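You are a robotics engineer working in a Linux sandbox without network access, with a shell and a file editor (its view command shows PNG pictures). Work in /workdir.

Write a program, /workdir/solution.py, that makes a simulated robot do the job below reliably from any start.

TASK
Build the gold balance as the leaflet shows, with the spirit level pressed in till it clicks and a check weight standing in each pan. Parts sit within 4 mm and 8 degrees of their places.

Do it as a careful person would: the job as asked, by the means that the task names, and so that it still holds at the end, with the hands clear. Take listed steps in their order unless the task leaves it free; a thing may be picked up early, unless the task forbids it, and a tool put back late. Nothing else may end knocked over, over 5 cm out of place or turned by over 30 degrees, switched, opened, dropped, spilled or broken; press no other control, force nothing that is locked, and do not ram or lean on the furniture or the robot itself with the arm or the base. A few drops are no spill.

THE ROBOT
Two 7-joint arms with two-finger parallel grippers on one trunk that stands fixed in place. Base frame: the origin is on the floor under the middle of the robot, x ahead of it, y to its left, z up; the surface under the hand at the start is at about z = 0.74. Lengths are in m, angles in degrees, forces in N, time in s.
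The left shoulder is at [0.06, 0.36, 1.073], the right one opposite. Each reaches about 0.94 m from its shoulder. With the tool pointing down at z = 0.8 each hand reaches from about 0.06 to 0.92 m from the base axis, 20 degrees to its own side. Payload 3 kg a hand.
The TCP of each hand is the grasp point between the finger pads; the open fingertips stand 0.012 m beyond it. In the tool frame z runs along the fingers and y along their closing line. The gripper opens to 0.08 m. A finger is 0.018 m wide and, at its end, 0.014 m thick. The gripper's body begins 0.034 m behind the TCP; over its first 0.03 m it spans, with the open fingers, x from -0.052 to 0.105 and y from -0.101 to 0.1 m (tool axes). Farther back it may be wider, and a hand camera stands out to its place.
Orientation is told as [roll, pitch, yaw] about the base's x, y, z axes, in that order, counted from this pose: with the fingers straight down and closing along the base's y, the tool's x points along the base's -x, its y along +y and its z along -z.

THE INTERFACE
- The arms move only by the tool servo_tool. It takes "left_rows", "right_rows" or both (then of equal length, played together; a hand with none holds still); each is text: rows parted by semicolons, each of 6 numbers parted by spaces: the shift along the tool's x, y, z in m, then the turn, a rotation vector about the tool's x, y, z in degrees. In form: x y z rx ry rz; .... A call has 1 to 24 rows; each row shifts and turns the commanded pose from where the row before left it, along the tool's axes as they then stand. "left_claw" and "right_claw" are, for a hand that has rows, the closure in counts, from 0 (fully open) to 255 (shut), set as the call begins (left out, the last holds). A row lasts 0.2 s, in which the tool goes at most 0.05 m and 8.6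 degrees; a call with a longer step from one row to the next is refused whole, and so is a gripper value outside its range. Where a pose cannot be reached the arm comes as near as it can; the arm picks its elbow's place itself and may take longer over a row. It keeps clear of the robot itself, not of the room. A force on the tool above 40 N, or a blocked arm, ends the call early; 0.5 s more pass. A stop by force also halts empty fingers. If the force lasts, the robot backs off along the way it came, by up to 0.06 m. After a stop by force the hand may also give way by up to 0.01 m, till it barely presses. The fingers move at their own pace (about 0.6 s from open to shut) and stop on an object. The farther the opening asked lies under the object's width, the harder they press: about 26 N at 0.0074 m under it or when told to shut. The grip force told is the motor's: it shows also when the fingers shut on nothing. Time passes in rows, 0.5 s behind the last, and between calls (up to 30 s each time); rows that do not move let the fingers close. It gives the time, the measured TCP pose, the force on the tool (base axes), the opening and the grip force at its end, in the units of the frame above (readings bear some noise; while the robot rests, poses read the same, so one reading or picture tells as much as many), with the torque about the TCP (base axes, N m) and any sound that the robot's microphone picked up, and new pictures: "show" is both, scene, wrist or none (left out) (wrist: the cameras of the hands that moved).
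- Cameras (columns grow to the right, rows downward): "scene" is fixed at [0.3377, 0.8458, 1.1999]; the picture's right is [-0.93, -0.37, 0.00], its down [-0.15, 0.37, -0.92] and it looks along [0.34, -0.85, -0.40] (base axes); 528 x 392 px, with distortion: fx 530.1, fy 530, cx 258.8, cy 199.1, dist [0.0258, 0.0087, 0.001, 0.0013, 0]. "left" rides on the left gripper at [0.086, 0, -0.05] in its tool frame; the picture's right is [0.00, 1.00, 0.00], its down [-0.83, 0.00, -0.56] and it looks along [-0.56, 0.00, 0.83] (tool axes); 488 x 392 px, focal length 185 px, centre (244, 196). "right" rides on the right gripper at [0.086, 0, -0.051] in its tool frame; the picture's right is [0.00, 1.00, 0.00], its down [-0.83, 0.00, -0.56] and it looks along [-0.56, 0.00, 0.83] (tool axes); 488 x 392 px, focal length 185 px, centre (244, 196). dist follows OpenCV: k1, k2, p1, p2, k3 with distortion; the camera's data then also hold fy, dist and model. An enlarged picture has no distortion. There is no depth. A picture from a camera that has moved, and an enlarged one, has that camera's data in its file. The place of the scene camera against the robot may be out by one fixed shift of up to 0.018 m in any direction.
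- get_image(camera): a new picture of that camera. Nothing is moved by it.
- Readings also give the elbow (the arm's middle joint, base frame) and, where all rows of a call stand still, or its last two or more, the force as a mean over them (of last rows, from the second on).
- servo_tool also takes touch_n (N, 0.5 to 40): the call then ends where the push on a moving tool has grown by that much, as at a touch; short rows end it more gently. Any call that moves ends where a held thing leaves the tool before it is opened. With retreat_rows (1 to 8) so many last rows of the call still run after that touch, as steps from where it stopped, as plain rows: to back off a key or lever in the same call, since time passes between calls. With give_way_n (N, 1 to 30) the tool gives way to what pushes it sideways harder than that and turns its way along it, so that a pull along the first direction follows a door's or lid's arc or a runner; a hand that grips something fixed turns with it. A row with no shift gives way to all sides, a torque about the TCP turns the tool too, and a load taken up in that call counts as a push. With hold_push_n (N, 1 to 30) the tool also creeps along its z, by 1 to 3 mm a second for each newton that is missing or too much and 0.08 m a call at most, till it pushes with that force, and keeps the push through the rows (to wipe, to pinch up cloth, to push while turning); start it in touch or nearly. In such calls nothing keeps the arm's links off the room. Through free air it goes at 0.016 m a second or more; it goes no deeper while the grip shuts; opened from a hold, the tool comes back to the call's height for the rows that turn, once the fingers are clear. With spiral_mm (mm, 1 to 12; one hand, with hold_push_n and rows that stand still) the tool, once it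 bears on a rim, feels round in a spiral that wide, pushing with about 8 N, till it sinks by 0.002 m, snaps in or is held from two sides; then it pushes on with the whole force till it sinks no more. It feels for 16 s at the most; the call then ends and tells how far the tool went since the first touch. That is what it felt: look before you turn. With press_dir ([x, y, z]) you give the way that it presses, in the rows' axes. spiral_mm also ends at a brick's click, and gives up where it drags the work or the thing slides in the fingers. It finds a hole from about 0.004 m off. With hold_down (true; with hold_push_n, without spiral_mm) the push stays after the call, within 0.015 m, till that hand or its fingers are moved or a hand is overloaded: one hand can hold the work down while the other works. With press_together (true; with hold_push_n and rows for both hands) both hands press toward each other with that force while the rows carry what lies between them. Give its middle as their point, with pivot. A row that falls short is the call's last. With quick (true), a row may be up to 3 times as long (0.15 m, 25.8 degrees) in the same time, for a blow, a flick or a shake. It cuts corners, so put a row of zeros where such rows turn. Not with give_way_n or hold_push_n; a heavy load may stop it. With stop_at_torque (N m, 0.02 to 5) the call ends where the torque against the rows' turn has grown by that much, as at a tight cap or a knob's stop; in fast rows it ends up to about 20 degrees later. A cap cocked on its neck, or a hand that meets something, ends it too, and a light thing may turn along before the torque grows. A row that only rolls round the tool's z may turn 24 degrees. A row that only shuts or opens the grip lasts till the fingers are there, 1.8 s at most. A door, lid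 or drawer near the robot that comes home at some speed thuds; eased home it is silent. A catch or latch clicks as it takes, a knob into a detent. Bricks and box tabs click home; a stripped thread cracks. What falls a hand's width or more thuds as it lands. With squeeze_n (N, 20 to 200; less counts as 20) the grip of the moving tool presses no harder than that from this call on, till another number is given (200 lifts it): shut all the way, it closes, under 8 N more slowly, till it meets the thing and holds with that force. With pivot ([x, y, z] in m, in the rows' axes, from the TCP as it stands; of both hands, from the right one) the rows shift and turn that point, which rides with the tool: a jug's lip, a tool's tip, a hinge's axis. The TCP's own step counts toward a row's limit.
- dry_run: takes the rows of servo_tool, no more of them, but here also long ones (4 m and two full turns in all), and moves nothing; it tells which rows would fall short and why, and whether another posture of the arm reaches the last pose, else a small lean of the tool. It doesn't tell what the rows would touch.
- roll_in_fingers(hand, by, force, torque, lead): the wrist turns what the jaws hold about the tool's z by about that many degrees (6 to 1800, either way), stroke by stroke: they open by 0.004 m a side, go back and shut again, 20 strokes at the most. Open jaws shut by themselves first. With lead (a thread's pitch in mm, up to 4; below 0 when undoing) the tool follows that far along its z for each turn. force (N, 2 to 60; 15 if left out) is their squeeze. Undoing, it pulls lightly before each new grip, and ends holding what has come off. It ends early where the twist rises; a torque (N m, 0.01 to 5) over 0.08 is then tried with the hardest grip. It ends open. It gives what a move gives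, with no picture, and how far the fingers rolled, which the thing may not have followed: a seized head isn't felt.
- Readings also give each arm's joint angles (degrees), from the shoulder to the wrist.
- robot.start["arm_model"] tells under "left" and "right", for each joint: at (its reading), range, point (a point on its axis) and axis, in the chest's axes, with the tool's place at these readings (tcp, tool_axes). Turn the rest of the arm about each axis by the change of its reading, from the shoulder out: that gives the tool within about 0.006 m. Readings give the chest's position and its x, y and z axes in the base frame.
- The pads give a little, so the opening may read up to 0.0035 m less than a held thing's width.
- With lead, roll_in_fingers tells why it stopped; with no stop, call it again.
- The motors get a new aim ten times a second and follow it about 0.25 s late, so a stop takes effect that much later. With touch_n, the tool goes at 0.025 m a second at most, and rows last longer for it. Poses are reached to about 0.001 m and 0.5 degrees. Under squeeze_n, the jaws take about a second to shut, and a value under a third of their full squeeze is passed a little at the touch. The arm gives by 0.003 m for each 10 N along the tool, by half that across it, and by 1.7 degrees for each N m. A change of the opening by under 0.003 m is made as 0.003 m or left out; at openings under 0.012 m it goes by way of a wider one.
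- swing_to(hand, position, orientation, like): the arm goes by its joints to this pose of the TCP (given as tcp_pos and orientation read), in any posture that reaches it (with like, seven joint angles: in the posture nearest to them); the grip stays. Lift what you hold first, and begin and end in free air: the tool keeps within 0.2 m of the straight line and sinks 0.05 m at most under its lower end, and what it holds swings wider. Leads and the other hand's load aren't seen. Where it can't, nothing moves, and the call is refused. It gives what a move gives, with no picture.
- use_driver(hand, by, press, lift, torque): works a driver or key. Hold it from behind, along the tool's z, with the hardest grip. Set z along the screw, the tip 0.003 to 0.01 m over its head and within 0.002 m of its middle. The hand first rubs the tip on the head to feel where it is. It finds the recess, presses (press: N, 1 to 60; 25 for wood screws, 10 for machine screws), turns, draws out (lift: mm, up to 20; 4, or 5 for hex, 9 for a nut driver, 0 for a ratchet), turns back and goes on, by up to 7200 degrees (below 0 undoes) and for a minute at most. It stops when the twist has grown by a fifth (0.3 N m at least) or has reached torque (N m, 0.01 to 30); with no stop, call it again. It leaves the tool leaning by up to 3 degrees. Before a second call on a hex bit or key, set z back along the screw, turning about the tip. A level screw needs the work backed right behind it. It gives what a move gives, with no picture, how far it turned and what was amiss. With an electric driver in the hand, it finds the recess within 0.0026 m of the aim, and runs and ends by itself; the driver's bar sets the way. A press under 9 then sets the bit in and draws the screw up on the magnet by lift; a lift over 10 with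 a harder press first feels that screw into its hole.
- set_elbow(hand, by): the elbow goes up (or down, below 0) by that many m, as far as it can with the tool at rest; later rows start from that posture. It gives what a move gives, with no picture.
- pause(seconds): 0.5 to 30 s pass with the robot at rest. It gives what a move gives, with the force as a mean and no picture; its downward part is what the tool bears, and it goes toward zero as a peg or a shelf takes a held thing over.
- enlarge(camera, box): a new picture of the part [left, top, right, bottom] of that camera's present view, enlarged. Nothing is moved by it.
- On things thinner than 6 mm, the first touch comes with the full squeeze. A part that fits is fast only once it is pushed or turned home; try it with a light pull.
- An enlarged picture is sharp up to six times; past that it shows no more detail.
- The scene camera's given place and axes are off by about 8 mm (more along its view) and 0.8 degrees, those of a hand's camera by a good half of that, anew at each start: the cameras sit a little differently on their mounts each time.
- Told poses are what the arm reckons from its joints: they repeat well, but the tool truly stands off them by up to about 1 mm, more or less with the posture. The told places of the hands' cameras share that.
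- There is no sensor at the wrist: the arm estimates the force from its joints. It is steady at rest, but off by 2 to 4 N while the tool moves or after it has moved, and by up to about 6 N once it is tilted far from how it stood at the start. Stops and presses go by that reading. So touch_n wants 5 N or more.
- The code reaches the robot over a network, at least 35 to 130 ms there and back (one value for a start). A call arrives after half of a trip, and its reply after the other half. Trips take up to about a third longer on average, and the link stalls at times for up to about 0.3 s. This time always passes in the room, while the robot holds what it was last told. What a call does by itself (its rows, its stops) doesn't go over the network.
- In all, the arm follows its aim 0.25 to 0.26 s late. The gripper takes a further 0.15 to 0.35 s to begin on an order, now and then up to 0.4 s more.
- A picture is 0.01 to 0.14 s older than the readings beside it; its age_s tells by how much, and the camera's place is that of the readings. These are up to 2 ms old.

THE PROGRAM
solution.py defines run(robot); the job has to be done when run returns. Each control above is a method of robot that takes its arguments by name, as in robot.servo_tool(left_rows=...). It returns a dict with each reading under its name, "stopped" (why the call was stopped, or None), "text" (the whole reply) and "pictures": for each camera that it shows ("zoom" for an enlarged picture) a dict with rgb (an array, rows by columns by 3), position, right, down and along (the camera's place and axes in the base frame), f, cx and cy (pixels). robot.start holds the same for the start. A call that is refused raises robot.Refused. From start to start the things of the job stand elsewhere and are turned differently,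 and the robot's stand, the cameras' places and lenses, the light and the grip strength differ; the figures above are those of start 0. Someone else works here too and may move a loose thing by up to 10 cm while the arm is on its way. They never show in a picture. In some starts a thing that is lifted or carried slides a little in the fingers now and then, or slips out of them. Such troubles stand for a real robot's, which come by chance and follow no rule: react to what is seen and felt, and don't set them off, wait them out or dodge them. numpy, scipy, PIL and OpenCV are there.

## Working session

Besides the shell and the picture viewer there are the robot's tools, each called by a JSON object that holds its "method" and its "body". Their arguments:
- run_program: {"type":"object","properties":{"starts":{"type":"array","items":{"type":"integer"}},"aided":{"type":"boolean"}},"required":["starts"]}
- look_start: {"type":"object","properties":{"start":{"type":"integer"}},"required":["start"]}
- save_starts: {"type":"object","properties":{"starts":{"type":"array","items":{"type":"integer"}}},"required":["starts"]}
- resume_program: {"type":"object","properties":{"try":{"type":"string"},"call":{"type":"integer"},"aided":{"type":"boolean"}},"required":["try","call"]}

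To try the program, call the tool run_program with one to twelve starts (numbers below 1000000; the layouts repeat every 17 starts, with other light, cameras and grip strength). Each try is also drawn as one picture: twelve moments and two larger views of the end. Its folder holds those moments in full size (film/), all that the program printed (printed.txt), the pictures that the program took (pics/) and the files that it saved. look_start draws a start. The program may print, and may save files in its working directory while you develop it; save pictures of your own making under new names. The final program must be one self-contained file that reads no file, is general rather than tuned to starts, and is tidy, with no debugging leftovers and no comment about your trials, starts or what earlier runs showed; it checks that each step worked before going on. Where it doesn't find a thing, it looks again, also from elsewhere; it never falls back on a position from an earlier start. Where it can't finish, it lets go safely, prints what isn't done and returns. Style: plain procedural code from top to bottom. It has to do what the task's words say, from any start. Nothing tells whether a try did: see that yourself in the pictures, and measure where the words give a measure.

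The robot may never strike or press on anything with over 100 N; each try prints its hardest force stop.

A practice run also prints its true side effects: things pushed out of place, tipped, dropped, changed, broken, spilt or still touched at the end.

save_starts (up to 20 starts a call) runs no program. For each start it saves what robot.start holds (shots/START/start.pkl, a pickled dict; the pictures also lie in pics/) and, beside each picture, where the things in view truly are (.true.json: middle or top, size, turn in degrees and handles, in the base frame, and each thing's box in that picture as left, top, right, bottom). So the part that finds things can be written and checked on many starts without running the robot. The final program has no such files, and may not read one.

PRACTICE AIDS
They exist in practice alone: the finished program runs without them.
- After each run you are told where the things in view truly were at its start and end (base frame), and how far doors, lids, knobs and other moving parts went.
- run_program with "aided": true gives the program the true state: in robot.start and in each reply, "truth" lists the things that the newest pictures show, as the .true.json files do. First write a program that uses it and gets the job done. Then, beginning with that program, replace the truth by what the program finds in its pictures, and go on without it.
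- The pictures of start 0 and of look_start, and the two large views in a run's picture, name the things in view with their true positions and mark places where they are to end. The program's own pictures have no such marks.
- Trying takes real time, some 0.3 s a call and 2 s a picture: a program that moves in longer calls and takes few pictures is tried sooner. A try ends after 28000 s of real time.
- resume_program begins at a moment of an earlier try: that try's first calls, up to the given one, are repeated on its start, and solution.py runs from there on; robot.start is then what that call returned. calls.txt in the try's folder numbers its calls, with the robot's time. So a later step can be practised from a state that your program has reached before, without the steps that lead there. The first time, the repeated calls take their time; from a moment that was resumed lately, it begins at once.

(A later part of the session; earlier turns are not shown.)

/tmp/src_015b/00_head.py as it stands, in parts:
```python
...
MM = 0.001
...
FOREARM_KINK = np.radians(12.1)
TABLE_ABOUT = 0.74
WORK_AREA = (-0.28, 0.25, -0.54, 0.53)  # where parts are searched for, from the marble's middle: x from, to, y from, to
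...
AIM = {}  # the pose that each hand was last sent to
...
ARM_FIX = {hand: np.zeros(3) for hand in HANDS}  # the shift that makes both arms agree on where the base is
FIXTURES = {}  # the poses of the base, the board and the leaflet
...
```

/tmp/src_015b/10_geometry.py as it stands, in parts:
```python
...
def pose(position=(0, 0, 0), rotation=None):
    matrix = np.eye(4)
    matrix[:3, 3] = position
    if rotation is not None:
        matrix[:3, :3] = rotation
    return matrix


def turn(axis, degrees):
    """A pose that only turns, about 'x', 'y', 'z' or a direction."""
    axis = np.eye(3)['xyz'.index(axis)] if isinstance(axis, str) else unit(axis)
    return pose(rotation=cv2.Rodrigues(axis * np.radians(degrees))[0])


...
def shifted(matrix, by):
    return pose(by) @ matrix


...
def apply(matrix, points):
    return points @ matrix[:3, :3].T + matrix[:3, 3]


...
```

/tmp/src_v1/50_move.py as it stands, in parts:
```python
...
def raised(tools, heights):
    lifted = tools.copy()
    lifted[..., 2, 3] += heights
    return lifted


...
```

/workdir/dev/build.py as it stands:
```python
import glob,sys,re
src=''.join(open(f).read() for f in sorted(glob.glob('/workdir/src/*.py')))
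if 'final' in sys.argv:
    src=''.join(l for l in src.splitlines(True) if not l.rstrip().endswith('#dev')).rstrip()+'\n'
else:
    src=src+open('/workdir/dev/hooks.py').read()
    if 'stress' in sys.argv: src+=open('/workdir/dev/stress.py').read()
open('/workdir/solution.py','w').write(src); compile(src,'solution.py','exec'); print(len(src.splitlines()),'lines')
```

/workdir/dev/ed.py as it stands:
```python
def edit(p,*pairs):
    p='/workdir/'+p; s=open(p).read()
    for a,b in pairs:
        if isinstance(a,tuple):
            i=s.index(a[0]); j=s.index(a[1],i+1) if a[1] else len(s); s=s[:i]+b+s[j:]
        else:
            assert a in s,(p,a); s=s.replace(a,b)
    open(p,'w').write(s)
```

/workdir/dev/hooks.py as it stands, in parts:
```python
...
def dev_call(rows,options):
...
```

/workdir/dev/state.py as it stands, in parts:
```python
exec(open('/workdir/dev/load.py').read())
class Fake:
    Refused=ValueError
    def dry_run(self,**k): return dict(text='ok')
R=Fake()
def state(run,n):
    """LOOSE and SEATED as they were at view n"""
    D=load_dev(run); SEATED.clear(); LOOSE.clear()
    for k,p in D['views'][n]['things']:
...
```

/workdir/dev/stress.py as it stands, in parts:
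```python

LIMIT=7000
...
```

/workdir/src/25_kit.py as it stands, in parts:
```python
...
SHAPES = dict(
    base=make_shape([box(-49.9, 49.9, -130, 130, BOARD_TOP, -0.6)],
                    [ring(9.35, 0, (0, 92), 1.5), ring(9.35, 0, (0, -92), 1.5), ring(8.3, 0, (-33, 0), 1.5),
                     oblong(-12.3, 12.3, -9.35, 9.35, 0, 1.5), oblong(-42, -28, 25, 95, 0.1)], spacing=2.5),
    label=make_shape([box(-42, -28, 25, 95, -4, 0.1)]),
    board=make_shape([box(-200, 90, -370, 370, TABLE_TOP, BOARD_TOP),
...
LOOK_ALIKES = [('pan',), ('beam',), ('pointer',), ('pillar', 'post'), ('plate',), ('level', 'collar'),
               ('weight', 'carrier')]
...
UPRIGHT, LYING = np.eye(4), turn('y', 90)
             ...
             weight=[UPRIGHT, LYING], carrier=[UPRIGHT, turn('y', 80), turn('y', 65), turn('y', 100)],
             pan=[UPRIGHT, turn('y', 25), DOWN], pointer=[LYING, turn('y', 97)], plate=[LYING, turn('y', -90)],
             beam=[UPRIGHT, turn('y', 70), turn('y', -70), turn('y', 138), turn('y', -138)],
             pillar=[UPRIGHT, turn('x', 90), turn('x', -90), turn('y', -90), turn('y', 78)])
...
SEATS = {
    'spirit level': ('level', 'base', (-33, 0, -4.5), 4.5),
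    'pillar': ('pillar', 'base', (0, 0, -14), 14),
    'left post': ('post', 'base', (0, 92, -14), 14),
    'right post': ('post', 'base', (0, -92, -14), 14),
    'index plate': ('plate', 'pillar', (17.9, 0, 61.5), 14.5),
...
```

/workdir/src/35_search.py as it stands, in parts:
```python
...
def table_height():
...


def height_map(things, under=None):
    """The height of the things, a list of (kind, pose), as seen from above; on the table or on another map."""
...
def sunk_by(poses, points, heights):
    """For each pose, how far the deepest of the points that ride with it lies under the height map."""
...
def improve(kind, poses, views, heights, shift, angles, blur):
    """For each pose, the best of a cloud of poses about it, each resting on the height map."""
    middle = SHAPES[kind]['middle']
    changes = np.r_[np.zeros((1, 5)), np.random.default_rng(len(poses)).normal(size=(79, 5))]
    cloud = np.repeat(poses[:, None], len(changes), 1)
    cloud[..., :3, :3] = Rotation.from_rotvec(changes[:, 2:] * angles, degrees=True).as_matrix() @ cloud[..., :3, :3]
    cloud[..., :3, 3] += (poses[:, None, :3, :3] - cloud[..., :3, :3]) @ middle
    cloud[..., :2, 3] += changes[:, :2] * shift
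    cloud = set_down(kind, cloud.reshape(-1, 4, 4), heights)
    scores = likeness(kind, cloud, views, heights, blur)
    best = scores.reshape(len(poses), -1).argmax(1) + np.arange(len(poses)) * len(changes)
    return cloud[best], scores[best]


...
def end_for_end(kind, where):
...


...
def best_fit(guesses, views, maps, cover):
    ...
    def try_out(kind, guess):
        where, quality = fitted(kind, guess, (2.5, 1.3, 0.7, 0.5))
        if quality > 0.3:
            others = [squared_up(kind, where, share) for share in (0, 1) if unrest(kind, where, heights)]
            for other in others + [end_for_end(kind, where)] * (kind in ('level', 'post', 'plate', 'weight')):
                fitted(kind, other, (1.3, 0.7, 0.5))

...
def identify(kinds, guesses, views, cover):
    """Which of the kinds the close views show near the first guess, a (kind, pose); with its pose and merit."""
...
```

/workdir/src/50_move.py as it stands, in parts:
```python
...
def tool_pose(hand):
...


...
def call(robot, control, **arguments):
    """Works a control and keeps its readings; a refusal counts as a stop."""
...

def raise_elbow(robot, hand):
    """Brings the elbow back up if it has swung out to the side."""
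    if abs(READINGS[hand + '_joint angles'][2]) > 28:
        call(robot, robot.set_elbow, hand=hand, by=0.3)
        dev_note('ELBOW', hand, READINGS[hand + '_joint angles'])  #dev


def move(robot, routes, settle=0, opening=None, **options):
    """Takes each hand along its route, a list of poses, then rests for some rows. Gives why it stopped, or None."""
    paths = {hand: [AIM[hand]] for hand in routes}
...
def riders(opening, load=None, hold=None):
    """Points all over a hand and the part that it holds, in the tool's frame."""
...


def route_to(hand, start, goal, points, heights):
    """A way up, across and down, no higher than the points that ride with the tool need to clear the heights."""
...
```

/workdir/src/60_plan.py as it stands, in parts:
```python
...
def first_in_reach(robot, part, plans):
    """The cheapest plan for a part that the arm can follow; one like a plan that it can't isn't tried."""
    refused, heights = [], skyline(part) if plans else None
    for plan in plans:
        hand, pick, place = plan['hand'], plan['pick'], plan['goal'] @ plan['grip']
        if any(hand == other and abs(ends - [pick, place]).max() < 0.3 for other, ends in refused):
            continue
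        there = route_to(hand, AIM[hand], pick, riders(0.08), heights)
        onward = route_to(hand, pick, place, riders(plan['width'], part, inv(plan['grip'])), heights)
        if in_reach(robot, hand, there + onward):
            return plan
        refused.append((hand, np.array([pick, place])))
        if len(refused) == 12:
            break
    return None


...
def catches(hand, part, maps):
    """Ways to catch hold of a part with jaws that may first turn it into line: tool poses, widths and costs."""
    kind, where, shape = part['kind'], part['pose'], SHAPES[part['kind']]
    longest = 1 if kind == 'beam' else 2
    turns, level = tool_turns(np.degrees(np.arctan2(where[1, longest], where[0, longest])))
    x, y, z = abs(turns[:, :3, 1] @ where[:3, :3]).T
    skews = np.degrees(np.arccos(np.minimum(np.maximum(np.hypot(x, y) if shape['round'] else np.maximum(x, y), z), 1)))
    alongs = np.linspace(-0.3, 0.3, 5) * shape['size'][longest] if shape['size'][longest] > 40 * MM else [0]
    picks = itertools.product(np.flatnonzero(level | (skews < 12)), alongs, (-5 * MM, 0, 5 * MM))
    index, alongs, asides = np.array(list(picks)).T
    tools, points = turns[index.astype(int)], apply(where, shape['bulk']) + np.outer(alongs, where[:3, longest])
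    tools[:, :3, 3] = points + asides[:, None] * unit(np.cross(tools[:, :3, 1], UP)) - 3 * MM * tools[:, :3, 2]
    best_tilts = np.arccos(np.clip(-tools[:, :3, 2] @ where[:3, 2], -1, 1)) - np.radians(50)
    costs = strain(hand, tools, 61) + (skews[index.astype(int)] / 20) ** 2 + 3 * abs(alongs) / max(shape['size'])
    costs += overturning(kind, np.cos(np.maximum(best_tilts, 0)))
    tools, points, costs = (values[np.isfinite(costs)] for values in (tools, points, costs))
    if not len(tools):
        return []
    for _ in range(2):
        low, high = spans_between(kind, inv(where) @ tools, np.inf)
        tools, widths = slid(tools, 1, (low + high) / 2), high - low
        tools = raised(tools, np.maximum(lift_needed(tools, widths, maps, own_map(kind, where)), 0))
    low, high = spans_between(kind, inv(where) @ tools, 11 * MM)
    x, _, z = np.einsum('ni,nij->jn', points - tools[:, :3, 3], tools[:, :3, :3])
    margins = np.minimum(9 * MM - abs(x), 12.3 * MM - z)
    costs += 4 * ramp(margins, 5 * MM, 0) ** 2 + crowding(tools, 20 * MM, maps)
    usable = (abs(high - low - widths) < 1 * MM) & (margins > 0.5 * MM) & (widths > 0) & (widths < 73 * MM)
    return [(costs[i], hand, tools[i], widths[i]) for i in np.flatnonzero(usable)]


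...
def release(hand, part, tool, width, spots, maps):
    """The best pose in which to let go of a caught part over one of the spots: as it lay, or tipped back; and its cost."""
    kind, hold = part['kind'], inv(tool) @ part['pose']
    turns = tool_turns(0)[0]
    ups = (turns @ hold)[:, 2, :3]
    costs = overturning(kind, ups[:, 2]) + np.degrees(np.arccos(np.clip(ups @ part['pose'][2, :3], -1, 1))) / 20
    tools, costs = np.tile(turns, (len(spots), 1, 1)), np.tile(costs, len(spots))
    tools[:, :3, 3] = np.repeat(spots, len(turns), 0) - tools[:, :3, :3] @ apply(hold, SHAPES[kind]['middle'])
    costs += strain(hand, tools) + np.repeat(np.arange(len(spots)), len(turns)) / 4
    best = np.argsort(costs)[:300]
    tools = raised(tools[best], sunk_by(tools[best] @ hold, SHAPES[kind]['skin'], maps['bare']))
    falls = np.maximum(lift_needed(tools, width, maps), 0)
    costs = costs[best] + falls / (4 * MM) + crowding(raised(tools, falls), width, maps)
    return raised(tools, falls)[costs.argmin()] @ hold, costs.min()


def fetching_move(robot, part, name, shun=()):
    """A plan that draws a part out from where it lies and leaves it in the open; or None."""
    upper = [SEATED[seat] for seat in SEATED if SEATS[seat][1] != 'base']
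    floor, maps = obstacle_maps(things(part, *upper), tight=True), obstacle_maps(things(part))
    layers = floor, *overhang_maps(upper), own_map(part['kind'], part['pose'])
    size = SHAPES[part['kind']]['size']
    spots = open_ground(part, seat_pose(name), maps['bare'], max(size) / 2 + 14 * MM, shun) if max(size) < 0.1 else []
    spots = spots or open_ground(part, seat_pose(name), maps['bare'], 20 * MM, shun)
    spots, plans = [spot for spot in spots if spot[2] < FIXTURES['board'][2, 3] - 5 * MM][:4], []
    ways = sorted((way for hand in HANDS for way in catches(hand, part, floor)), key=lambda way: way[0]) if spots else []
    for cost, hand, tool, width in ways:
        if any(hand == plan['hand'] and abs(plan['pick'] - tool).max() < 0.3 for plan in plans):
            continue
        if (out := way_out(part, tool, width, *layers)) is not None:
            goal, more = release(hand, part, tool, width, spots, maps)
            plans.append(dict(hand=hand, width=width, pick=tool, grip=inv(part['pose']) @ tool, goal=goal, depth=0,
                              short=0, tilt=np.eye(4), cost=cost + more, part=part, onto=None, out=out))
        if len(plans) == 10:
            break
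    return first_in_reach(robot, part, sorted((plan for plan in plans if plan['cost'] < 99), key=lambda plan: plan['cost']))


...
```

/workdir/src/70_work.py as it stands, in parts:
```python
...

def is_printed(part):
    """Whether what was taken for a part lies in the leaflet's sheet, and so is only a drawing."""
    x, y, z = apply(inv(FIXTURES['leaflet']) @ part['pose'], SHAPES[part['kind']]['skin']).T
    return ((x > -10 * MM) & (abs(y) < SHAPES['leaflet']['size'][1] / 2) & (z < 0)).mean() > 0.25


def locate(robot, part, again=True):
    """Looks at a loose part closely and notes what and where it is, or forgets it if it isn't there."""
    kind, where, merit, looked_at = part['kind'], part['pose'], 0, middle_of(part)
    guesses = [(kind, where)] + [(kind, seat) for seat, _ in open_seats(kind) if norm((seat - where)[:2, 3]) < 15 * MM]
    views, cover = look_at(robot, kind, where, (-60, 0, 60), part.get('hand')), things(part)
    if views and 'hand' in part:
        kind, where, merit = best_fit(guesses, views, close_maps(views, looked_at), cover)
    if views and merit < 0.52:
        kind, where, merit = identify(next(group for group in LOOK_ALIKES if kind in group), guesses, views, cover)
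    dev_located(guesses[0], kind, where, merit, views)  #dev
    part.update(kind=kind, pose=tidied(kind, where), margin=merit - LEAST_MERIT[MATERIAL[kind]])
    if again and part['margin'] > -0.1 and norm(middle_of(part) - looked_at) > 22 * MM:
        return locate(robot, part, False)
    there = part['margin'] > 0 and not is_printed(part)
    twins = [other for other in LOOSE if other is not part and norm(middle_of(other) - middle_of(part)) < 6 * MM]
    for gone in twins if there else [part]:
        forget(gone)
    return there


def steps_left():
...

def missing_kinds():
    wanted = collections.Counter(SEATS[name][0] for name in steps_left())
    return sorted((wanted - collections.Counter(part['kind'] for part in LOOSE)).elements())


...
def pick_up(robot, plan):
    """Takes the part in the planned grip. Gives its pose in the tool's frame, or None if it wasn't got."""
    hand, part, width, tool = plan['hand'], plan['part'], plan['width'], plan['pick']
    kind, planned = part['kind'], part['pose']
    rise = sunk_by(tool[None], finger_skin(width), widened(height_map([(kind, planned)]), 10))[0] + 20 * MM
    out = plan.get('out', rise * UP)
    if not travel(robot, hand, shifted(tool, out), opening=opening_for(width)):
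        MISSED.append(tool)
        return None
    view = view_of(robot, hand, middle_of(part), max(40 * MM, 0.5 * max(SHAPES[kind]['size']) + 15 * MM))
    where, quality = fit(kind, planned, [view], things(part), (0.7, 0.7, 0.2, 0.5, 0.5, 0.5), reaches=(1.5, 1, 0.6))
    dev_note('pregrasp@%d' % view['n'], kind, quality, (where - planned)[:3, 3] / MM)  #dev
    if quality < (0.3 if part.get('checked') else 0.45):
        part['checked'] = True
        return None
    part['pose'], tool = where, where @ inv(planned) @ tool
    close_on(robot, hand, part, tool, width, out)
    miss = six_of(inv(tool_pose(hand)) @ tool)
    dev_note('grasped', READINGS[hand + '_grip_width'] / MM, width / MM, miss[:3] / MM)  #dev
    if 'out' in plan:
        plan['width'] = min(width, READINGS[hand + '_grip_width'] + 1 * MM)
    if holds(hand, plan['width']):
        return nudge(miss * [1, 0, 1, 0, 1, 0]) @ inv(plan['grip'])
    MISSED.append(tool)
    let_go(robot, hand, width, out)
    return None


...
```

```bash
cd /workdir; python - <<'EOF'
exec(open('/workdir/dev/ed.py').read())
edit('src/00_head.py',("TABLE_ABOUT =","PARKED_POSTURE = [0, -35, 0, 145, 0, 70, 0]  # joint angles with the elbow up, away from the walls\nTABLE_ABOUT ="))
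edit('src/50_move.py',('''        raise_elbow(robot, hand)
        move(robot, {hand: [raised(AIM[hand], max(0, table_height() + 0.27 - AIM[hand][2, 3])), goal]})
''','''        raise_elbow(robot, hand)
        move(robot, {hand: [raised(AIM[hand], max(0, table_height() + 0.27 - AIM[hand][2, 3]))]})
        position = (goal[:3, 3] - ARM_FIX[hand]).tolist()
        call(robot, robot.swing_to, hand=hand, position=position, orientation=[0, 0, 0], like=PARKED_POSTURE)
        dev_call({hand + '_rows': 0}, {'swing': hand})  #dev
        AIM[hand] = tool_pose(hand)
        if abs(AIM[hand] - goal).max() > 0.03:
            move(robot, {hand: [goal]})
'''))
edit('src/25_kit.py',("pointer=[LYING, turn('y', 97)]","pointer=[LYING, turn('y', 97), UPRIGHT]"),("turn('y', 70), turn('y', -70)","turn('y', 80), turn('y', -80)"))
edit('src/35_search.py',('''    middle = SHAPES[kind]['middle']
    return where @ pose(middle) @ turn('z' if''','''    middle = SHAPES[kind]['bulk' if kind == 'beam' else 'middle']
    return where @ pose(middle) @ turn('z' if'''),
("[end_for_end(kind, where)] * (kind in ('level', 'post', 'plate', 'weight')):","[end_for_end(kind, where)] * (kind in ('level', 'post', 'plate', 'weight', 'beam')):"))
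edit('src/60_plan.py',
('''        there = route_to(hand, AIM[hand], pick, riders(0.08), heights)
        onward = route_to(hand, pick, place,''','''        start = shifted(pick, plan.get('out', 0))
        there = route_to(hand, AIM[hand], start, riders(0.08), heights) + [pick, start] * ('out' in plan)
        onward = route_to(hand, start, place,'''),
('''    picks = itertools.product(np.flatnonzero(level | (skews < 12)), alongs,''','''    lengthwise = y if kind == 'beam' else z
    gentle = np.minimum(lengthwise, np.sqrt(abs(1 - lengthwise ** 2))) * shape['size'][longest] < 24 * MM
    picks = itertools.product(np.flatnonzero(gentle & (level | (skews < 12))), alongs,'''),
('''    best = np.argsort(costs)[:300]
    tools = raised(tools[best], sunk_by(tools[best] @ hold, SHAPES[kind]['skin'], maps['bare']))
''','''    lifts = [sunk_by(tools @ hold, SHAPES[kind]['skin'], heights) for heights in (maps['bare'], maps['easy fingers'])]
    costs[lifts[1] > sunk_by(tools @ hold, SHAPES[kind]['skin'], height_map([], under=spots[0][2])) + 10 * MM] = np.inf
    best = np.argsort(costs)[:300]
    tools = raised(tools, lifts[0])[best]
'''))
edit('src/70_work.py',
("        kind, where, merit = identify(next(group for group in LOOK_ALIKES if kind in group), guesses, views, cover)",
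"""        alike = next(group for group in LOOK_ALIKES if kind in group)
        kind, where, merit = identify([kind for kind in alike if kind in kinds_left()], guesses, views, cover)"""),
('''def missing_kinds():
    wanted = collections.Counter(SEATS[name][0] for name in steps_left())
    return sorted((wanted - collections''','''def kinds_left():
    return collections.Counter(SEATS[name][0] for name in steps_left())


def missing_kinds():
    return sorted((kinds_left() - collections'''),
("    wanted = collections.Counter(SEATS[name][0] for name in steps_left())\n","    wanted = kinds_left()\n"),
('''    if quality < (0.3 if part.get('checked') else 0.45):
        part['checked'] = True
        return None
    part['pose'], tool = where, where @ inv(planned) @ tool
''','''    if quality < 0.45 and not part.get('checked'):
        part['checked'] = True
        return None
    if quality > 0.3:
        part['pose'], tool = where, where @ inv(planned) @ tool
'''))
EOF
sed -n '/^def release/,/^def fetching/p' src/60_plan.py
python - <<'EOF'
import pickle,numpy as np
D=pickle.load(open('/workdir/runs/016_start38/dev.pkl','rb')); print({k:v[:3,3].round(3) for k,v in D['fixtures'].items()}, D['fixtures']['leaflet'].round(2))
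EOF
cat dev/t18.py | head -30
```

```text
def release(hand, part, tool, width, spots, maps):
    """The best pose in which to let go of a caught part over one of the spots: as it lay, or tipped back; and its cost."""
    kind, hold = part['kind'], inv(tool) @ part['pose']
    turns = tool_turns(0)[0]
    ups = (turns @ hold)[:, 2, :3]
    costs = overturning(kind, ups[:, 2]) + np.degrees(np.arccos(np.clip(ups @ part['pose'][2, :3], -1, 1))) / 20
    tools, costs = np.tile(turns, (len(spots), 1, 1)), np.tile(costs, len(spots))
    tools[:, :3, 3] = np.repeat(spots, len(turns), 0) - tools[:, :3, :3] @ apply(hold, SHAPES[kind]['middle'])
    costs += strain(hand, tools) + np.repeat(np.arange(len(spots)), len(turns)) / 4
    lifts = [sunk_by(tools @ hold, SHAPES[kind]['skin'], heights) for heights in (maps['bare'], maps['easy fingers'])]
    costs[lifts[1] > sunk_by(tools @ hold, SHAPES[kind]['skin'], height_map([], under=spots[0][2])) + 10 * MM] = np.inf
    best = np.argsort(costs)[:300]
    tools = raised(tools, lifts[0])[best]
    falls = np.maximum(lift_needed(tools, width, maps), 0)
    costs = costs[best] + falls / (4 * MM) + crowding(raised(tools, falls), width, maps)
    return raised(tools, falls)[costs.argmin()] @ hold, costs.min()


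def fetching_move(robot, part, name, shun=()):
{'base': array([0.684, 0.049, 0.773]), 'board': array([0.683, 0.049, 0.773]), 'leaflet': array([0.868, 0.027, 0.74 ])} [[ 0.47  0.02 -0.88  0.87]
 [-0.01  1.    0.02  0.03]
 [ 0.88  0.    0.47  0.74]
 [ 0.    0.    0.    1.  ]]
exec(open('/workdir/dev/load.py').read())
run=sys.argv[1]; D=load_dev(run); ims=[]
for n in map(int,sys.argv[2:]):
    last=next(i for i in range(n,n+4) if 'located' in D['views'][i]); guess,kind,where,merit,ns=D['views'][last]['located']
    for i in ns: ims.append(draw(V(D,i),[(kind,where)]))
    print(kind,_f(where),merit,[V(D,i)['rgb'].shape for i in ns])
im=np.vstack([np.hstack([cv2.resize(x,(520,418)) for x in (ims[i:i+3]+[ims[0]*0]*3)[:3]]) for i in range(0,len(ims),3)])
cv2.imwrite('/tmp/v.png',im[...,::-1])
```

```bash
cd /workdir; python - <<'EOF'
exec(open('/workdir/dev/ed.py').read())
edit('src/60_plan.py',
(("    lifts = [sunk_by(tools @ hold","    falls = np.maximum("),
'''    tools = raised(tools, sunk_by(tools @ hold, SHAPES[kind]['skin'], height_map([], under=spots[0][2])))
    costs[sunk_by(tools @ hold, SHAPES[kind]['skin'], maps['easy fingers']) > 3 * MM] = np.inf
    best = np.argsort(costs)[:300]
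    tools = tools[best]
'''),
("FIXTURES['board'][2, 3] - 5 * MM][:4], []","FIXTURES['board'][2, 3] - 5 * MM][:7], []"))
edit('src/70_work.py',
(("def is_printed(","def locate("),
'''def is_printed(part):
    """Whether what was taken for a part is only a drawing on the leaflet, or the shadow along its foot."""
    x, y, z = apply(inv(FIXTURES['leaflet']) @ part['pose'], SHAPES[part['kind']]['skin']).T
    behind = z < (20 * MM if part['kind'] == 'beam' else 0)
    return (behind & (x > -10 * MM) & (abs(y) < SHAPES['leaflet']['size'][1] / 2)).mean() > 0.25


'''))
EOF
IDX=$(python - <<'EOF'
import pickle
O=pickle.load(open('/workdir/dev/drops.pkl','rb'))
print(' '.join(str(i) for i,o in enumerate(O) if o['kind'] in('beam','plate','pan')))
EOF
); (timeout 500 python dev/t23.py 0 2 $IDX > /tmp/a.txt 2>&1 &) ; timeout 500 python dev/t23.py 1 2 $IDX > /tmp/b.txt 2>&1; sleep 5; cat /tmp/a.txt /tmp/b.txt | grep -v "\['F[0-9]*'\]" | sort -k3,3 -k2,2 -k1n; cat /tmp/a.txt /tmp/b.txt | wc -l
```

```text
12 FAIL beam [ 3 14 73] base x 0.73 tilt 58 [] 8s
36 FAIL beam [-70  16 -15] base x 0.78 tilt 138 [] 3s
133 FAIL beam [-73  17 -15] base x 0.68 tilt 138 [] 3s
166 ok beam [-81  34  -4] base x 0.78 tilt 169 ['C38(l53 t83)', 'C6(l0 t35)', 'F3'] 55s
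276 ok beam [-24 -13  12] base x 0.68 tilt 123 ['C30(l10 t82)', 'F2'] 8s
18 ok pan [-117   36   -8] base x 0.73 tilt 170 ['C14(l50 t83)', 'F1'] 22s
48 ok pan [  0 148   1] base x 0.78 tilt 146 ['C14(l22 t84)', 'F1'] 17s
111 ok pan [-74 -56   0] base x 0.78 tilt 152 ['C19(l22 t98)', 'F1'] 22s
179 ok pan [-107  -89   -8] base x 0.78 tilt 171 ['C13(l50 t81)', 'F1'] 32s
217 ok pan [ -12 -172    5] base x 0.68 tilt 132 ['C7(l36 t76)', 'F1'] 27s
257 ok pan [-121    3  -12] base x 0.68 tilt 180 ['C17(l50 t90)', 'pan:S1', 'F9'] 46s
259 ok pan [ -80 -122  -12] base x 0.68 tilt 180 ['C16(l50 t90)', 'F8'] 25s
164 FAIL plate [107  80 -26] base x 0.78 tilt 81 [] 5s
165 FAIL plate [57 48 -2] base x 0.78 tilt 125 [] 5s
10 ok plate [143 -50  -3] base x 0.73 tilt 102 ['C4(l30 t93)', 'F4'] 13s
11 ok plate [-107   41  -23] base x 0.73 tilt 90 ['pan:S1', 'S6', 'F12'] 22s
34 ok plate [-53  44  -1] base x 0.78 tilt 127 ['S5', 'S14', 'F4'] 8s
35 ok plate [-21  62   1] base x 0.78 tilt 90 ['C5(l0 t90)', 'S5', 'F14'] 11s
62 ok plate [111  11 -26] base x 0.78 tilt 81 ['C8(l20 t81)', 'beam:C2(l0 t10)', 'S5', 'S15', 'F2'] 51s
63 ok plate [ -8 120  15] base x 0.78 tilt 70 ['C3(l28 t87)', 'beam:C2(l0 t10)', 'S5', 'F14'] 44s
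94 ok plate [-100   50  -14] base x 0.78 tilt 103 ['beam:C1(l10 t4)', 'S6', 'F11'] 40s
130 ok plate [-36 206  -9] base x 0.68 tilt 99 ['C3(l10 t99)', 'beam:C0(l10 t5)', 'S5', 'F17'] 46s
131 ok plate [-32 182  -8] base x 0.68 tilt 92 ['beam:C0(l10 t5)', 'S6', 'F17'] 39s
162 ok plate [-124  184  -16] base x 0.78 tilt 83 ['C2(l0 t83)', 'S5', 'F13'] 15s
163 ok plate [-42 -30   1] base x 0.78 tilt 90 ['S6', 'S14', 'F6'] 10s
194 ok plate [-21  42   1] base x 0.68 tilt 90 ['C4(l0 t90)', 'beam:C2(l0 t10)', 'S6', 'S13', 'F1'] 59s
195 ok plate [-40  70   1] base x 0.68 tilt 90 ['C4(l0 t90)', 'beam:C2(l0 t10)', 'S5', 'F15'] 45s
196 ok plate [-104   -4   -2] base x 0.68 tilt 114 ['beam:C2(l0 t10)', 'S6', 'S12', 'F1'] 37s
197 ok plate [50  3  1] base x 0.68 tilt 90 ['C3(l10 t100)', 'beam:C2(l0 t10)', 'beam:C1(l0 t4)', 'S5', 'F16'] 81s
240 ok plate [-18 147 -10] base x 0.68 tilt 87 ['C1(l20 t87)', 'S5', 'F15'] 13s
241 ok plate [-61 109  -9] base x 0.68 tilt 85 ['C3(l0 t85)', 'pan:S1', 'S5', 'F15'] 36s
273 ok plate [-94 159 -14] base x 0.68 tilt 90 ['C1(l0 t90)', 'S6', 'S16', 'F1'] 20s
274 ok plate [-46 194 -12] base x 0.68 tilt 107 ['S5', 'F16'] 5s
322 ok plate [  6 149  -4] base x 0.63 tilt 104 ['C8(l44 t90)', 'S6', 'F17'] 12s
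84
```

```bash
cd /workdir; python dev/build.py; cp solution.py /tmp/sol_017.py
```

```text
2165 lines
```

{"method": "run_program", "body": {"starts": [63,65,55,37,40,47], "aided": true}}

```text
start 63: the program ran to its end; ended at 2001 s after 932 calls; force stops 0; side effects: none; picture: runs/017_start63/film.png
truly, at the start (base frame, m): balance pillar middle [0.804, 0.052, 0.792], turned -9.0 degrees; gold balance beam middle [0.565, -0.057, 0.764], turned 67.0 degrees; index plate middle [0.652, 0.152, 0.787], turned -90.0 degrees; red pointer middle [0.653, 0.222, 0.777], turned -90.0 degrees; guide post middle [0.722, 0.123, 0.783], turned 45.0 degrees; trim collar middle [0.548, 0.246, 0.754], turned -66.0 degrees; pan carrier middle [0.821, -0.042, 0.752], turned 130.0 degrees; brass pan middle [0.516, -0.357, 0.756], turned 129.0 degrees; check weight middle [0.578, -0.275, 0.764], turned -33.0 degrees; guide post middle [0.634, 0.302, 0.783], turned -133.0 degrees; trim collar middle [0.63, 0.092, 0.754], turned -169.0 degrees; pan carrier middle [0.82, -0.245, 0.753], turned -115.0 degrees; brass pan middle [0.618, -0.362, 0.761], turned -78.0 degrees; check weight middle [0.604, -0.204, 0.764], turned 42.0 degrees; spirit level middle [0.805, 0.32, 0.756], turned -170.0 degrees; balance job board middle [0.673, -0.038, 0.763], turned -90.0 degrees
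truly, at the end (base frame, m): balance pillar middle [0.733, -0.038, 0.801], turned -90.0 degrees; gold balance beam middle [0.672, -0.117, 0.775], turned -42.0 degrees; index plate middle [0.748, -0.038, 0.856], turned -90.0 degrees; red pointer middle [0.653, 0.222, 0.777], turned -90.0 degrees; guide post middle [0.727, 0.054, 0.793], turned 28.0 degrees; trim collar middle [0.548, 0.246, 0.754], turned -66.0 degrees; pan carrier middle [0.576, 0.067, 0.756], turned -135.0 degrees; brass pan middle [0.516, -0.357, 0.756], turned 130.0 degrees; check weight middle [0.578, -0.275, 0.764], turned -33.0 degrees; guide post middle [0.727, -0.13, 0.793], turned 108.0 degrees; trim collar middle [0.63, 0.092, 0.754], turned -169.0 degrees; pan carrier middle [0.821, -0.244, 0.753], turned -115.0 degrees; brass pan middle [0.618, -0.362, 0.761], turned -78.0 degrees; check weight middle [0.604, -0.204, 0.764], turned 42.0 degrees; spirit level middle [0.694, -0.038, 0.775], turned 172.0 degrees
Not set in: beam, left collar, right collar, pointer, left carrier, right carrier, left pan, right pan, left weight, right weight.

start 65: the program ran to its end; ended at 983 s after 447 calls; force stops 0; side effects: none; picture: runs/017_start65/film.png
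truly, at the start (base frame, m): balance pillar middle [0.829, -0.015, 0.783], turned 115.0 degrees; gold balance beam middle [0.553, -0.056, 0.76], turned -15.0 degrees; index plate middle [0.652, 0.102, 0.787], turned -90.0 degrees; red pointer middle [0.653, 0.172, 0.777], turned -90.0 degrees; guide post middle [0.858, 0.191, 0.749], turned -88.0 degrees; trim collar middle [0.565, -0.182, 0.754], turned -150.0 degrees; pan carrier middle [0.819, -0.231, 0.753], turned -114.0 degrees; brass pan middle [0.534, -0.243, 0.761], turned -88.0 degrees; check weight middle [0.716, -0.27, 0.764], turned -140.0 degrees; guide post middle [0.64, 0.046, 0.783], turned 70.0 degrees; trim collar middle [0.628, 0.248, 0.754], turned -162.0 degrees; pan carrier middle [0.815, -0.181, 0.754], turned 75.0 degrees; brass pan middle [0.651, -0.299, 0.761], turned 99.0 degrees; check weight middle [0.558, -0.134, 0.764], turned -128.0 degrees; spirit level middle [0.73, 0.138, 0.756], turned 147.0 degrees; balance job board middle [0.673, -0.088, 0.763], turned -90.0 degrees
truly, at the end (base frame, m): balance pillar middle [0.734, -0.088, 0.801], turned -90.0 degrees; gold balance beam middle [0.728, -0.088, 0.838], turned 90.0 degrees; index plate middle [0.745, -0.088, 0.856], turned -90.0 degrees; red pointer middle [0.653, 0.172, 0.777], turned -90.0 degrees; guide post middle [0.728, -0.18, 0.793], turned -13.0 degrees; trim collar middle [0.565, -0.182, 0.754], turned -150.0 degrees; pan carrier middle [0.819, -0.231, 0.753], turned -114.0 degrees; brass pan middle [0.534, -0.243, 0.761], turned -88.0 degrees; check weight middle [0.569, -0.088, 0.764], turned -39.0 degrees; guide post middle [0.728, 0.004, 0.793], turned 74.0 degrees; trim collar middle [0.628, 0.248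, 0.754], turned -162.0 degrees; pan carrier middle [0.815, -0.181, 0.754], turned 75.0 degrees; brass pan middle [0.651, -0.299, 0.761], turned 99.0 degrees; check weight middle [0.558, -0.134, 0.764], turned -128.0 degrees; spirit level middle [0.695, -0.088, 0.775], turned 170.0 degrees
Not set in: beam, left collar, right collar, pointer, left carrier, right carrier, left pan, right pan, left weight, right weight.

start 55: the program ran to its end; ended at 1124 s after 606 calls; force stops 0; side effects: none; picture: runs/017_start55/film.png
truly, at the start (base frame, m): balance pillar middle [0.73, 0.271, 0.792], turned 30.0 degrees; gold balance beam middle [0.563, 0.062, 0.768], turned -90.0 degrees; index plate middle [0.602, 0.252, 0.787], turned -90.0 degrees; red pointer middle [0.603, 0.322, 0.777], turned -90.0 degrees; guide post middle [0.777, 0.354, 0.774], turned -58.0 degrees; trim collar middle [0.504, 0.427, 0.754], turned -38.0 degrees; pan carrier middle [0.741, -0.235, 0.756], turned -122.0 degrees; brass pan middle [0.614, -0.294, 0.761], turned 37.0 degrees; check weight middle [0.545, -0.182, 0.764], turned 75.0 degrees; guide post middle [0.513, 0.179, 0.783], turned -115.0 degrees; trim collar middle [0.497, 0.338, 0.754], turned -180.0 degrees; pan carrier middle [0.732, -0.188, 0.756], turned 0.0 degrees; brass pan middle [0.496, 0.01, 0.761], turned 23.0 degrees; check weight middle [0.513, -0.101, 0.764], turned -65.0 degrees; spirit level middle [0.685, 0.418, 0.756], turned 154.0 degrees; balance job board middle [0.623, 0.062, 0.763], turned -90.0 degrees
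truly, at the end (base frame, m): balance pillar middle [0.684, 0.062, 0.801], turned -90.0 degrees; gold balance beam middle [0.503, -0.028, 0.756], turned -142.0 degrees; index plate middle [0.696, 0.062, 0.856], turned -90.0 degrees; red pointer middle [0.603, 0.322, 0.777], turned -90.0 degrees; guide post middle [0.678, -0.029, 0.793], turned -93.0 degrees; trim collar middle [0.504, 0.427, 0.754], turned -38.0 degrees; pan carrier middle [0.741, -0.235, 0.756], turned -122.0 degrees; brass pan middle [0.614, -0.294, 0.761], turned 37.0 degrees; check weight middle [0.545, -0.182, 0.764], turned 75.0 degrees; guide post middle [0.678, 0.154, 0.793], turned -143.0 degrees; trim collar middle [0.497, 0.338, 0.754], turned -180.0 degrees; pan carrier middle [0.732, -0.188, 0.756], turned 0.0 degrees; brass pan middle [0.488, 0.023, 0.761], turned 15.0 degrees; check weight middle [0.513, -0.101, 0.764], turned -65.0 degrees; spirit level middle [0.645, 0.062, 0.775], turned 38.0 degrees
Not set in: beam, left collar, right collar, pointer, left carrier, right carrier, left pan, right pan, left weight, right weight.

start 37: the program ran to its end; ended at 1153 s after 547 calls; force stops 0; side effects: none; picture: runs/017_start37/film.png
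truly, at the start (base frame, m): balance pillar middle [0.796, -0.082, 0.783], turned -9.0 degrees; gold balance beam middle [0.505, -0.319, 0.76], turned 1.0 degrees; index plate middle [0.602, 0.152, 0.787], turned -90.0 degrees; red pointer middle [0.603, 0.222, 0.777], turned -90.0 degrees; guide post middle [0.745, 0.376, 0.749], turned 177.0 degrees; trim collar middle [0.725, 0.268, 0.754], turned 43.0 degrees; pan carrier middle [0.774, -0.244, 0.765], turned 47.0 degrees; brass pan middle [0.627, -0.422, 0.755], turned 1.0 degrees; check weight middle [0.51, -0.089, 0.764], turned -131.0 degrees; guide post middle [0.486, 0.067, 0.783], turned 118.0 degrees; trim collar middle [0.499, -0.026, 0.754], turned 93.0 degrees; pan carrier middle [0.776, -0.2, 0.765], turned 9.0 degrees; brass pan middle [0.703, -0.38, 0.761], turned 12.0 degrees; check weight middle [0.469, -0.102, 0.755], turned -86.0 degrees; spirit level middle [0.532, 0.202, 0.756], turned 135.0 degrees; balance job board middle [0.623, -0.038, 0.763], turned -90.0 degrees
truly, at the end (base frame, m): balance pillar middle [0.683, -0.038, 0.801], turned -90.0 degrees; gold balance beam middle [0.678, -0.038, 0.838], turned -90.0 degrees; index plate middle [0.695, -0.038, 0.856], turned -90.0 degrees; red pointer middle [0.603, 0.222, 0.777], turned -90.0 degrees; guide post middle [0.677, -0.13, 0.793], turned 138.0 degrees; trim collar middle [0.725, 0.268, 0.754], turned 43.0 degrees; pan carrier middle [0.774, -0.244, 0.765], turned 47.0 degrees; brass pan middle [0.627, -0.422, 0.755], turned 1.0 degrees; check weight middle [0.508, -0.09, 0.764], turned -131.0 degrees; guide post middle [0.677, 0.054, 0.793], turned 112.0 degrees; trim collar middle [0.499, -0.026, 0.754], turned 93.0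 degrees; pan carrier middle [0.776, -0.2, 0.765], turned 9.0 degrees; brass pan middle [0.703, -0.38, 0.761], turned 12.0 degrees; check weight middle [0.469, -0.102, 0.755], turned -86.0 degrees; spirit level middle [0.644, -0.038, 0.775], turned 110.0 degrees
Not set in: beam, left collar, right collar, pointer, left carrier, right carrier, left pan, right pan, left weight, right weight.

start 40: the program ran to its end; ended at 1491 s after 836 calls; force stops 0; side effects: none; picture: runs/017_start40/film.png
truly, at the start (base frame, m): balance pillar middle [0.676, 0.174, 0.792], turned 26.0 degrees; gold balance beam middle [0.547, 0.253, 0.76], turned 81.0 degrees; index plate middle [0.605, 0.202, 0.787], turned -90.0 degrees; red pointer middle [0.603, 0.272, 0.777], turned -90.0 degrees; guide post middle [0.672, 0.392, 0.774], turned -119.0 degrees; trim collar middle [0.501, 0.116, 0.754], turned 107.0 degrees; pan carrier middle [0.767, 0.085, 0.753], turned -90.0 degrees; brass pan middle [0.608, -0.178, 0.761], turned -90.0 degrees; check weight middle [0.576, 0.037, 0.764], turned -116.0 degrees; guide post middle [0.718, 0.354, 0.783], turned -108.0 degrees; trim collar middle [0.598, 0.321, 0.754], turned 81.0 degrees; pan carrier middle [0.779, -0.156, 0.747], turned -54.0 degrees; brass pan middle [0.567, -0.098, 0.761], turned -167.0 degrees; check weight middle [0.456, -0.171, 0.749], turned 91.0 degrees; spirit level middle [0.785, 0.329, 0.748], turned 91.0 degrees; balance base middle [0.678, 0.012, 0.761], turned -90.0 degrees
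truly, at the end (base frame, m): balance pillar middle [0.684, 0.013, 0.801], turned -90.0 degrees; gold balance beam middle [0.596, -0.086, 0.772], turned 120.0 degrees; index plate middle [0.697, 0.012, 0.856], turned -90.0 degrees; red pointer middle [0.603, 0.272, 0.777], turned -90.0 degrees; guide post middle [0.678, -0.079, 0.793], turned -166.0 degrees; trim collar middle [0.501, 0.116, 0.754], turned 107.0 degrees; pan carrier middle [0.703, -0.177, 0.777], turned -180.0 degrees; brass pan middle [0.607, -0.178, 0.761], turned -90.0 degrees; check weight middle [0.576, 0.037, 0.764], turned -116.0 degrees; guide post middle [0.678, 0.104, 0.793], turned -160.0 degrees; trim collar middle [0.598, 0.321, 0.754], turned 81.0 degrees; pan carrier middle [0.779, -0.156, 0.747], turned -54.0 degrees; brass pan middle [0.569, -0.091, 0.765], turned -170.0 degrees; check weight middle [0.456, -0.171, 0.749], turned 91.0 degrees; spirit level middle [0.645, 0.012, 0.775], turned 145.0 degrees
Not set in: beam, left collar, right collar, pointer, left carrier, right carrier, left pan, right pan, left weight, right weight.

start 47: the program ran to its end; ended at 1570 s after 710 calls; force stops 0; side effects: none; picture: runs/017_start47/film.png
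truly, at the start (base frame, m): balance pillar middle [0.687, 0.142, 0.792], turned 166.0 degrees; gold balance beam middle [0.468, 0.057, 0.76], turned -113.0 degrees; index plate middle [0.552, 0.152, 0.787], turned -90.0 degrees; red pointer middle [0.553, 0.222, 0.777], turned -90.0 degrees; guide post middle [0.7, 0.327, 0.783], turned -128.0 degrees; trim collar middle [0.671, 0.282, 0.754], turned -138.0 degrees; pan carrier middle [0.707, -0.197, 0.755], turned -112.0 degrees; brass pan middle [0.495, -0.38, 0.761], turned 15.0 degrees; check weight middle [0.465, -0.148, 0.764], turned -133.0 degrees; guide post middle [0.509, 0.289, 0.783], turned 137.0 degrees; trim collar middle [0.45, 0.33, 0.754], turned 96.0 degrees; pan carrier middle [0.701, -0.299, 0.756], turned 38.0 degrees; brass pan middle [0.578, -0.305, 0.761], turned -81.0 degrees; check weight middle [0.554, -0.04, 0.764], turned -179.0 degrees; spirit level middle [0.615, 0.316, 0.756], turned -156.0 degrees; balance base middle [0.628, -0.038, 0.761], turned -90.0 degrees
truly, at the end (base frame, m): balance pillar middle [0.633, -0.037, 0.801], turned -90.0 degrees; gold balance beam middle [0.555, 0.047, 0.76], turned -109.0 degrees; index plate middle [0.647, -0.037, 0.856], turned -90.0 degrees; red pointer middle [0.553, 0.222, 0.777], turned -90.0 degrees; guide post middle [0.628, -0.129, 0.793], turned -176.0 degrees; trim collar middle [0.671, 0.282, 0.754], turned -138.0 degrees; pan carrier middle [0.707, -0.198, 0.755], turned -112.0 degrees; brass pan middle [0.495, -0.38, 0.761], turned 15.0 degrees; check weight middle [0.465, -0.148, 0.764], turned -133.0 degrees; guide post middle [0.628, 0.054, 0.793], turned 97.0 degrees; trim collar middle [0.45, 0.33, 0.754], turned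 96.0 degrees; pan carrier middle [0.701, -0.299, 0.756], turned 38.0 degrees; brass pan middle [0.578, -0.305, 0.761], turned -81.0 degrees; check weight middle [0.554, -0.04, 0.764], turned -179.0 degrees; spirit level middle [0.594, -0.038, 0.775], turned -171.0 degrees
Not set in: beam, left collar, right collar, pointer, left carrier, right carrier, left pan, right pan, left weight, right weight.
```

```bash
cd /workdir; grep -H "located.*beam" runs/017*/log.txt | cut -c1-150 | awk -F: '{c[$1]++; if (c[$1]<=3) print}' ; grep -H "swing\|posture\|leant" runs/017*/log.txt | cut -c1-200 | head -20; grep -c ELBOW runs/017*/log.txt; grep swing runs/017_start65/calls.txt | head -5; grep -B1 swing runs/017_start65/calls.txt | head -12; cat dev/t22.py
```

```text
runs/017_start37/log.txt:located@44 right beam beam 0.59 [504.9 -318.9 751.9] err[-0.10 0.09 -8.1] tilt 179/0
runs/017_start37/log.txt:located@117 right beam beam 0.22 [510.1 -59.9 762.7] err[52.1 -42.9 4.7] tilt 75/6
runs/017_start37/log.txt:located@144 left beam beam 0.34 [847.4 -12.6 747.9] err[389.4 4.4 -10.1] tilt 146/6
runs/017_start40/log.txt:located@65 left beam beam 0.60 [546.8 254.0 752.6] err[-0.21 0.95 -7.4] tilt 177/0
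runs/017_start40/log.txt:located@185 left beam beam 0.22 [486.6 85.5 768.2] err[38.6 80.5 16.2] tilt 109/150
runs/017_start40/log.txt:located@212 left beam beam 0.62 [448.0 6.0 753.3] err[-0.02 1.00 1.26] tilt 150/150
runs/017_start47/log.txt:located@56 left beam beam 0.57 [467.5 56.9 751.7] err[-0.49 -0.05 -8.3] tilt 178/0
runs/017_start47/log.txt:located@112 left beam beam 0.39 [463.5 -21.9 756.9] err[24.5 11.1 0.93] tilt 155/154
runs/017_start47/log.txt:located@115 left beam beam 0.61 [439.0 -33.7 755.1] err[-0.00 -0.72 -0.87] tilt 153/154
runs/017_start55/log.txt:located@56 left beam beam 0.57 [563.0 62.4 759.4] err[0.01 0.35 -8.6] tilt 179/0
runs/017_start55/log.txt:located@112 left beam beam 0.09 [548.4 30.7 851.6] err[22.4 99.7 91.6] tilt 86/0
runs/017_start55/log.txt:located@139 right beam beam 0.55 [525.9 -68.7 758.9] err[-0.11 0.33 -1.15] tilt 0/0
runs/017_start63/log.txt:located@53 right beam beam 0.58 [565.7 -56.6 755.7] err[0.71 0.41 -8.3] tilt 175/7
runs/017_start63/log.txt:located@117 left beam beam 0.13 [585.7 -21.9 854.3] err[71.7 62.1 101.3] tilt 72/91
runs/017_start63/log.txt:located@144 right beam beam 0.60 [514.2 -83.9 753.0] err[0.23 0.11 0.05] tilt 91/91
runs/017_start65/log.txt:located@59 right beam beam 0.55 [552.5 -55.5 760.4] err[-0.46 0.53 0.37] tilt 0/0
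runs/017_start65/log.txt:located@123 right beam beam 0.68 [728.2 -87.4 829.8] err[0.19 0.60 -8.2] tilt 178/0
runs/017_start65/log.txt:located@126 right beam beam 0.71 [728.4 -87.5 829.8] err[0.37 0.54 -8.2] tilt 180/0
runs/017_start40/log.txt:  posture right [-37 51 52 105 4 37 -92] elbow [0.32 -0.48 1.23]
runs/017_start40/log.txt:  posture right [-36 53 50 104 3 35 -93] elbow [0.33 -0.48 1.22]
runs/017_start40/log.txt:  posture right [-35 54 49 104 3 34 -93] elbow [0.33 -0.47 1.21]
runs/017_start40/log.txt:  posture right [-34 58 48 103 2 32 -95] elbow [0.34 -0.48 1.19]
runs/017_start40/log.txt:  posture right [-34 58 48 103 2 32 -94] elbow [0.34 -0.48 1.19]
runs/017_start40/log.txt:  posture right [-35 56 49 104 3 33 -94] elbow [0.33 -0.48 1.21]
runs/017_start40/log.txt:  posture left [67 53 -42 104 -38 14 103] elbow [0.22 0.12 1.21]
runs/017_start40/log.txt:  posture left [68 56 -43 104 -35 12 103] elbow [0.22 0.10 1.20]
runs/017_start40/log.txt:  posture left [68 57 -43 104 -35 12 103] elbow [0.22 0.10 1.20]
runs/017_start40/log.txt:  posture left [68 57 -43 104 -35 12 103] elbow [0.22 0.10 1.20]
runs/017_start40/log.txt:  posture left [69 54 -44 106 -35 13 101] elbow [0.22 0.11 1.21]
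runs/017_start47/log.txt:  posture right [-17 35 40 110 -9 44 -1] elbow [0.30 -0.38 1.30]
runs/017_start47/log.txt:  posture left [128 50 -76 132 -3 32 92] elbow [-0.04 0.11 1.26]
runs/017_start47/log.txt:  posture left [126 52 -73 132 -2 30 93] elbow [-0.03 0.10 1.25]
runs/017_start47/log.txt:  posture left [126 52 -73 132 -2 30 93] elbow [-0.03 0.10 1.25]
runs/017_start47/log.txt:  posture left [128 50 -76 132 -3 32 92] elbow [-0.04 0.11 1.26]
runs/017_start47/log.txt:  posture left [88 18 -48 124 19 46 47] elbow [0.13 0.21 1.36]
runs/017_start47/log.txt:  posture right [-14 19 43 116 23 68 -86] elbow [0.23 -0.34 1.35]
runs/017_start47/log.txt:  posture right [-26 25 50 125 39 57 -145] elbow [0.25 -0.38 1.34]
runs/017_start47/log.txt:  posture right [-24 28 49 125 38 55 -145] elbow [0.27 -0.38 1.33]
runs/017_start37/log.txt:4
runs/017_start40/log.txt:6
runs/017_start47/log.txt:16
runs/017_start55/log.txt:6
runs/017_start63/log.txt:15
runs/017_start65/log.txt:4
2 3.1 s swing_to
4 5.4 s swing_to
42 34.6 s swing_to
58 68.6 s swing_to
130 266.2 s swing_to
1 1.3 s servo_tool
2 3.1 s swing_to
3 3.9 s servo_tool
4 5.4 s swing_to
--
41 32.0 s servo_tool
42 34.6 s swing_to
--
57 65.8 s servo_tool
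58 68.6 s swing_to
--
129 263.1 s servo_tool
"""replays locate's fitting on the recorded close views"""
exec(open('/workdir/dev/state.py').read())
run=sys.argv[1]; D=load_dev(run)
ns=list(map(int,sys.argv[2:])) or [v['located'][4][0] for v in D['views'] if 'located' in v]
for n in ns:
    last=next(i for i in range(n,n+4) if 'located' in D['views'][i]); guess,kind0,where0,merit0,idx=D['views'][last]['located']
    views=[V(D,i) for i in idx]; cover=[(k,p) for k,p in D['views'][n]['things'] if not (k==guess[0] and abs(p-guess[1]).max()<1e-9)]
    t0=time.time(); group=next(g for g in LOOK_ALIKES if guess[0] in g)
    kind,where,merit=identify(group,[guess],views,cover)
    DEV['last']=D['views'][last]['truth'] or []
    print(n,kind0,round(merit0,2),_true(kind0,where0),'->',kind,round(merit,2),_true(kind,where),'printed' if is_printed(dict(kind=kind,pose=where)) else '','%.1fs'%(time.time()-t0),flush=True)
```

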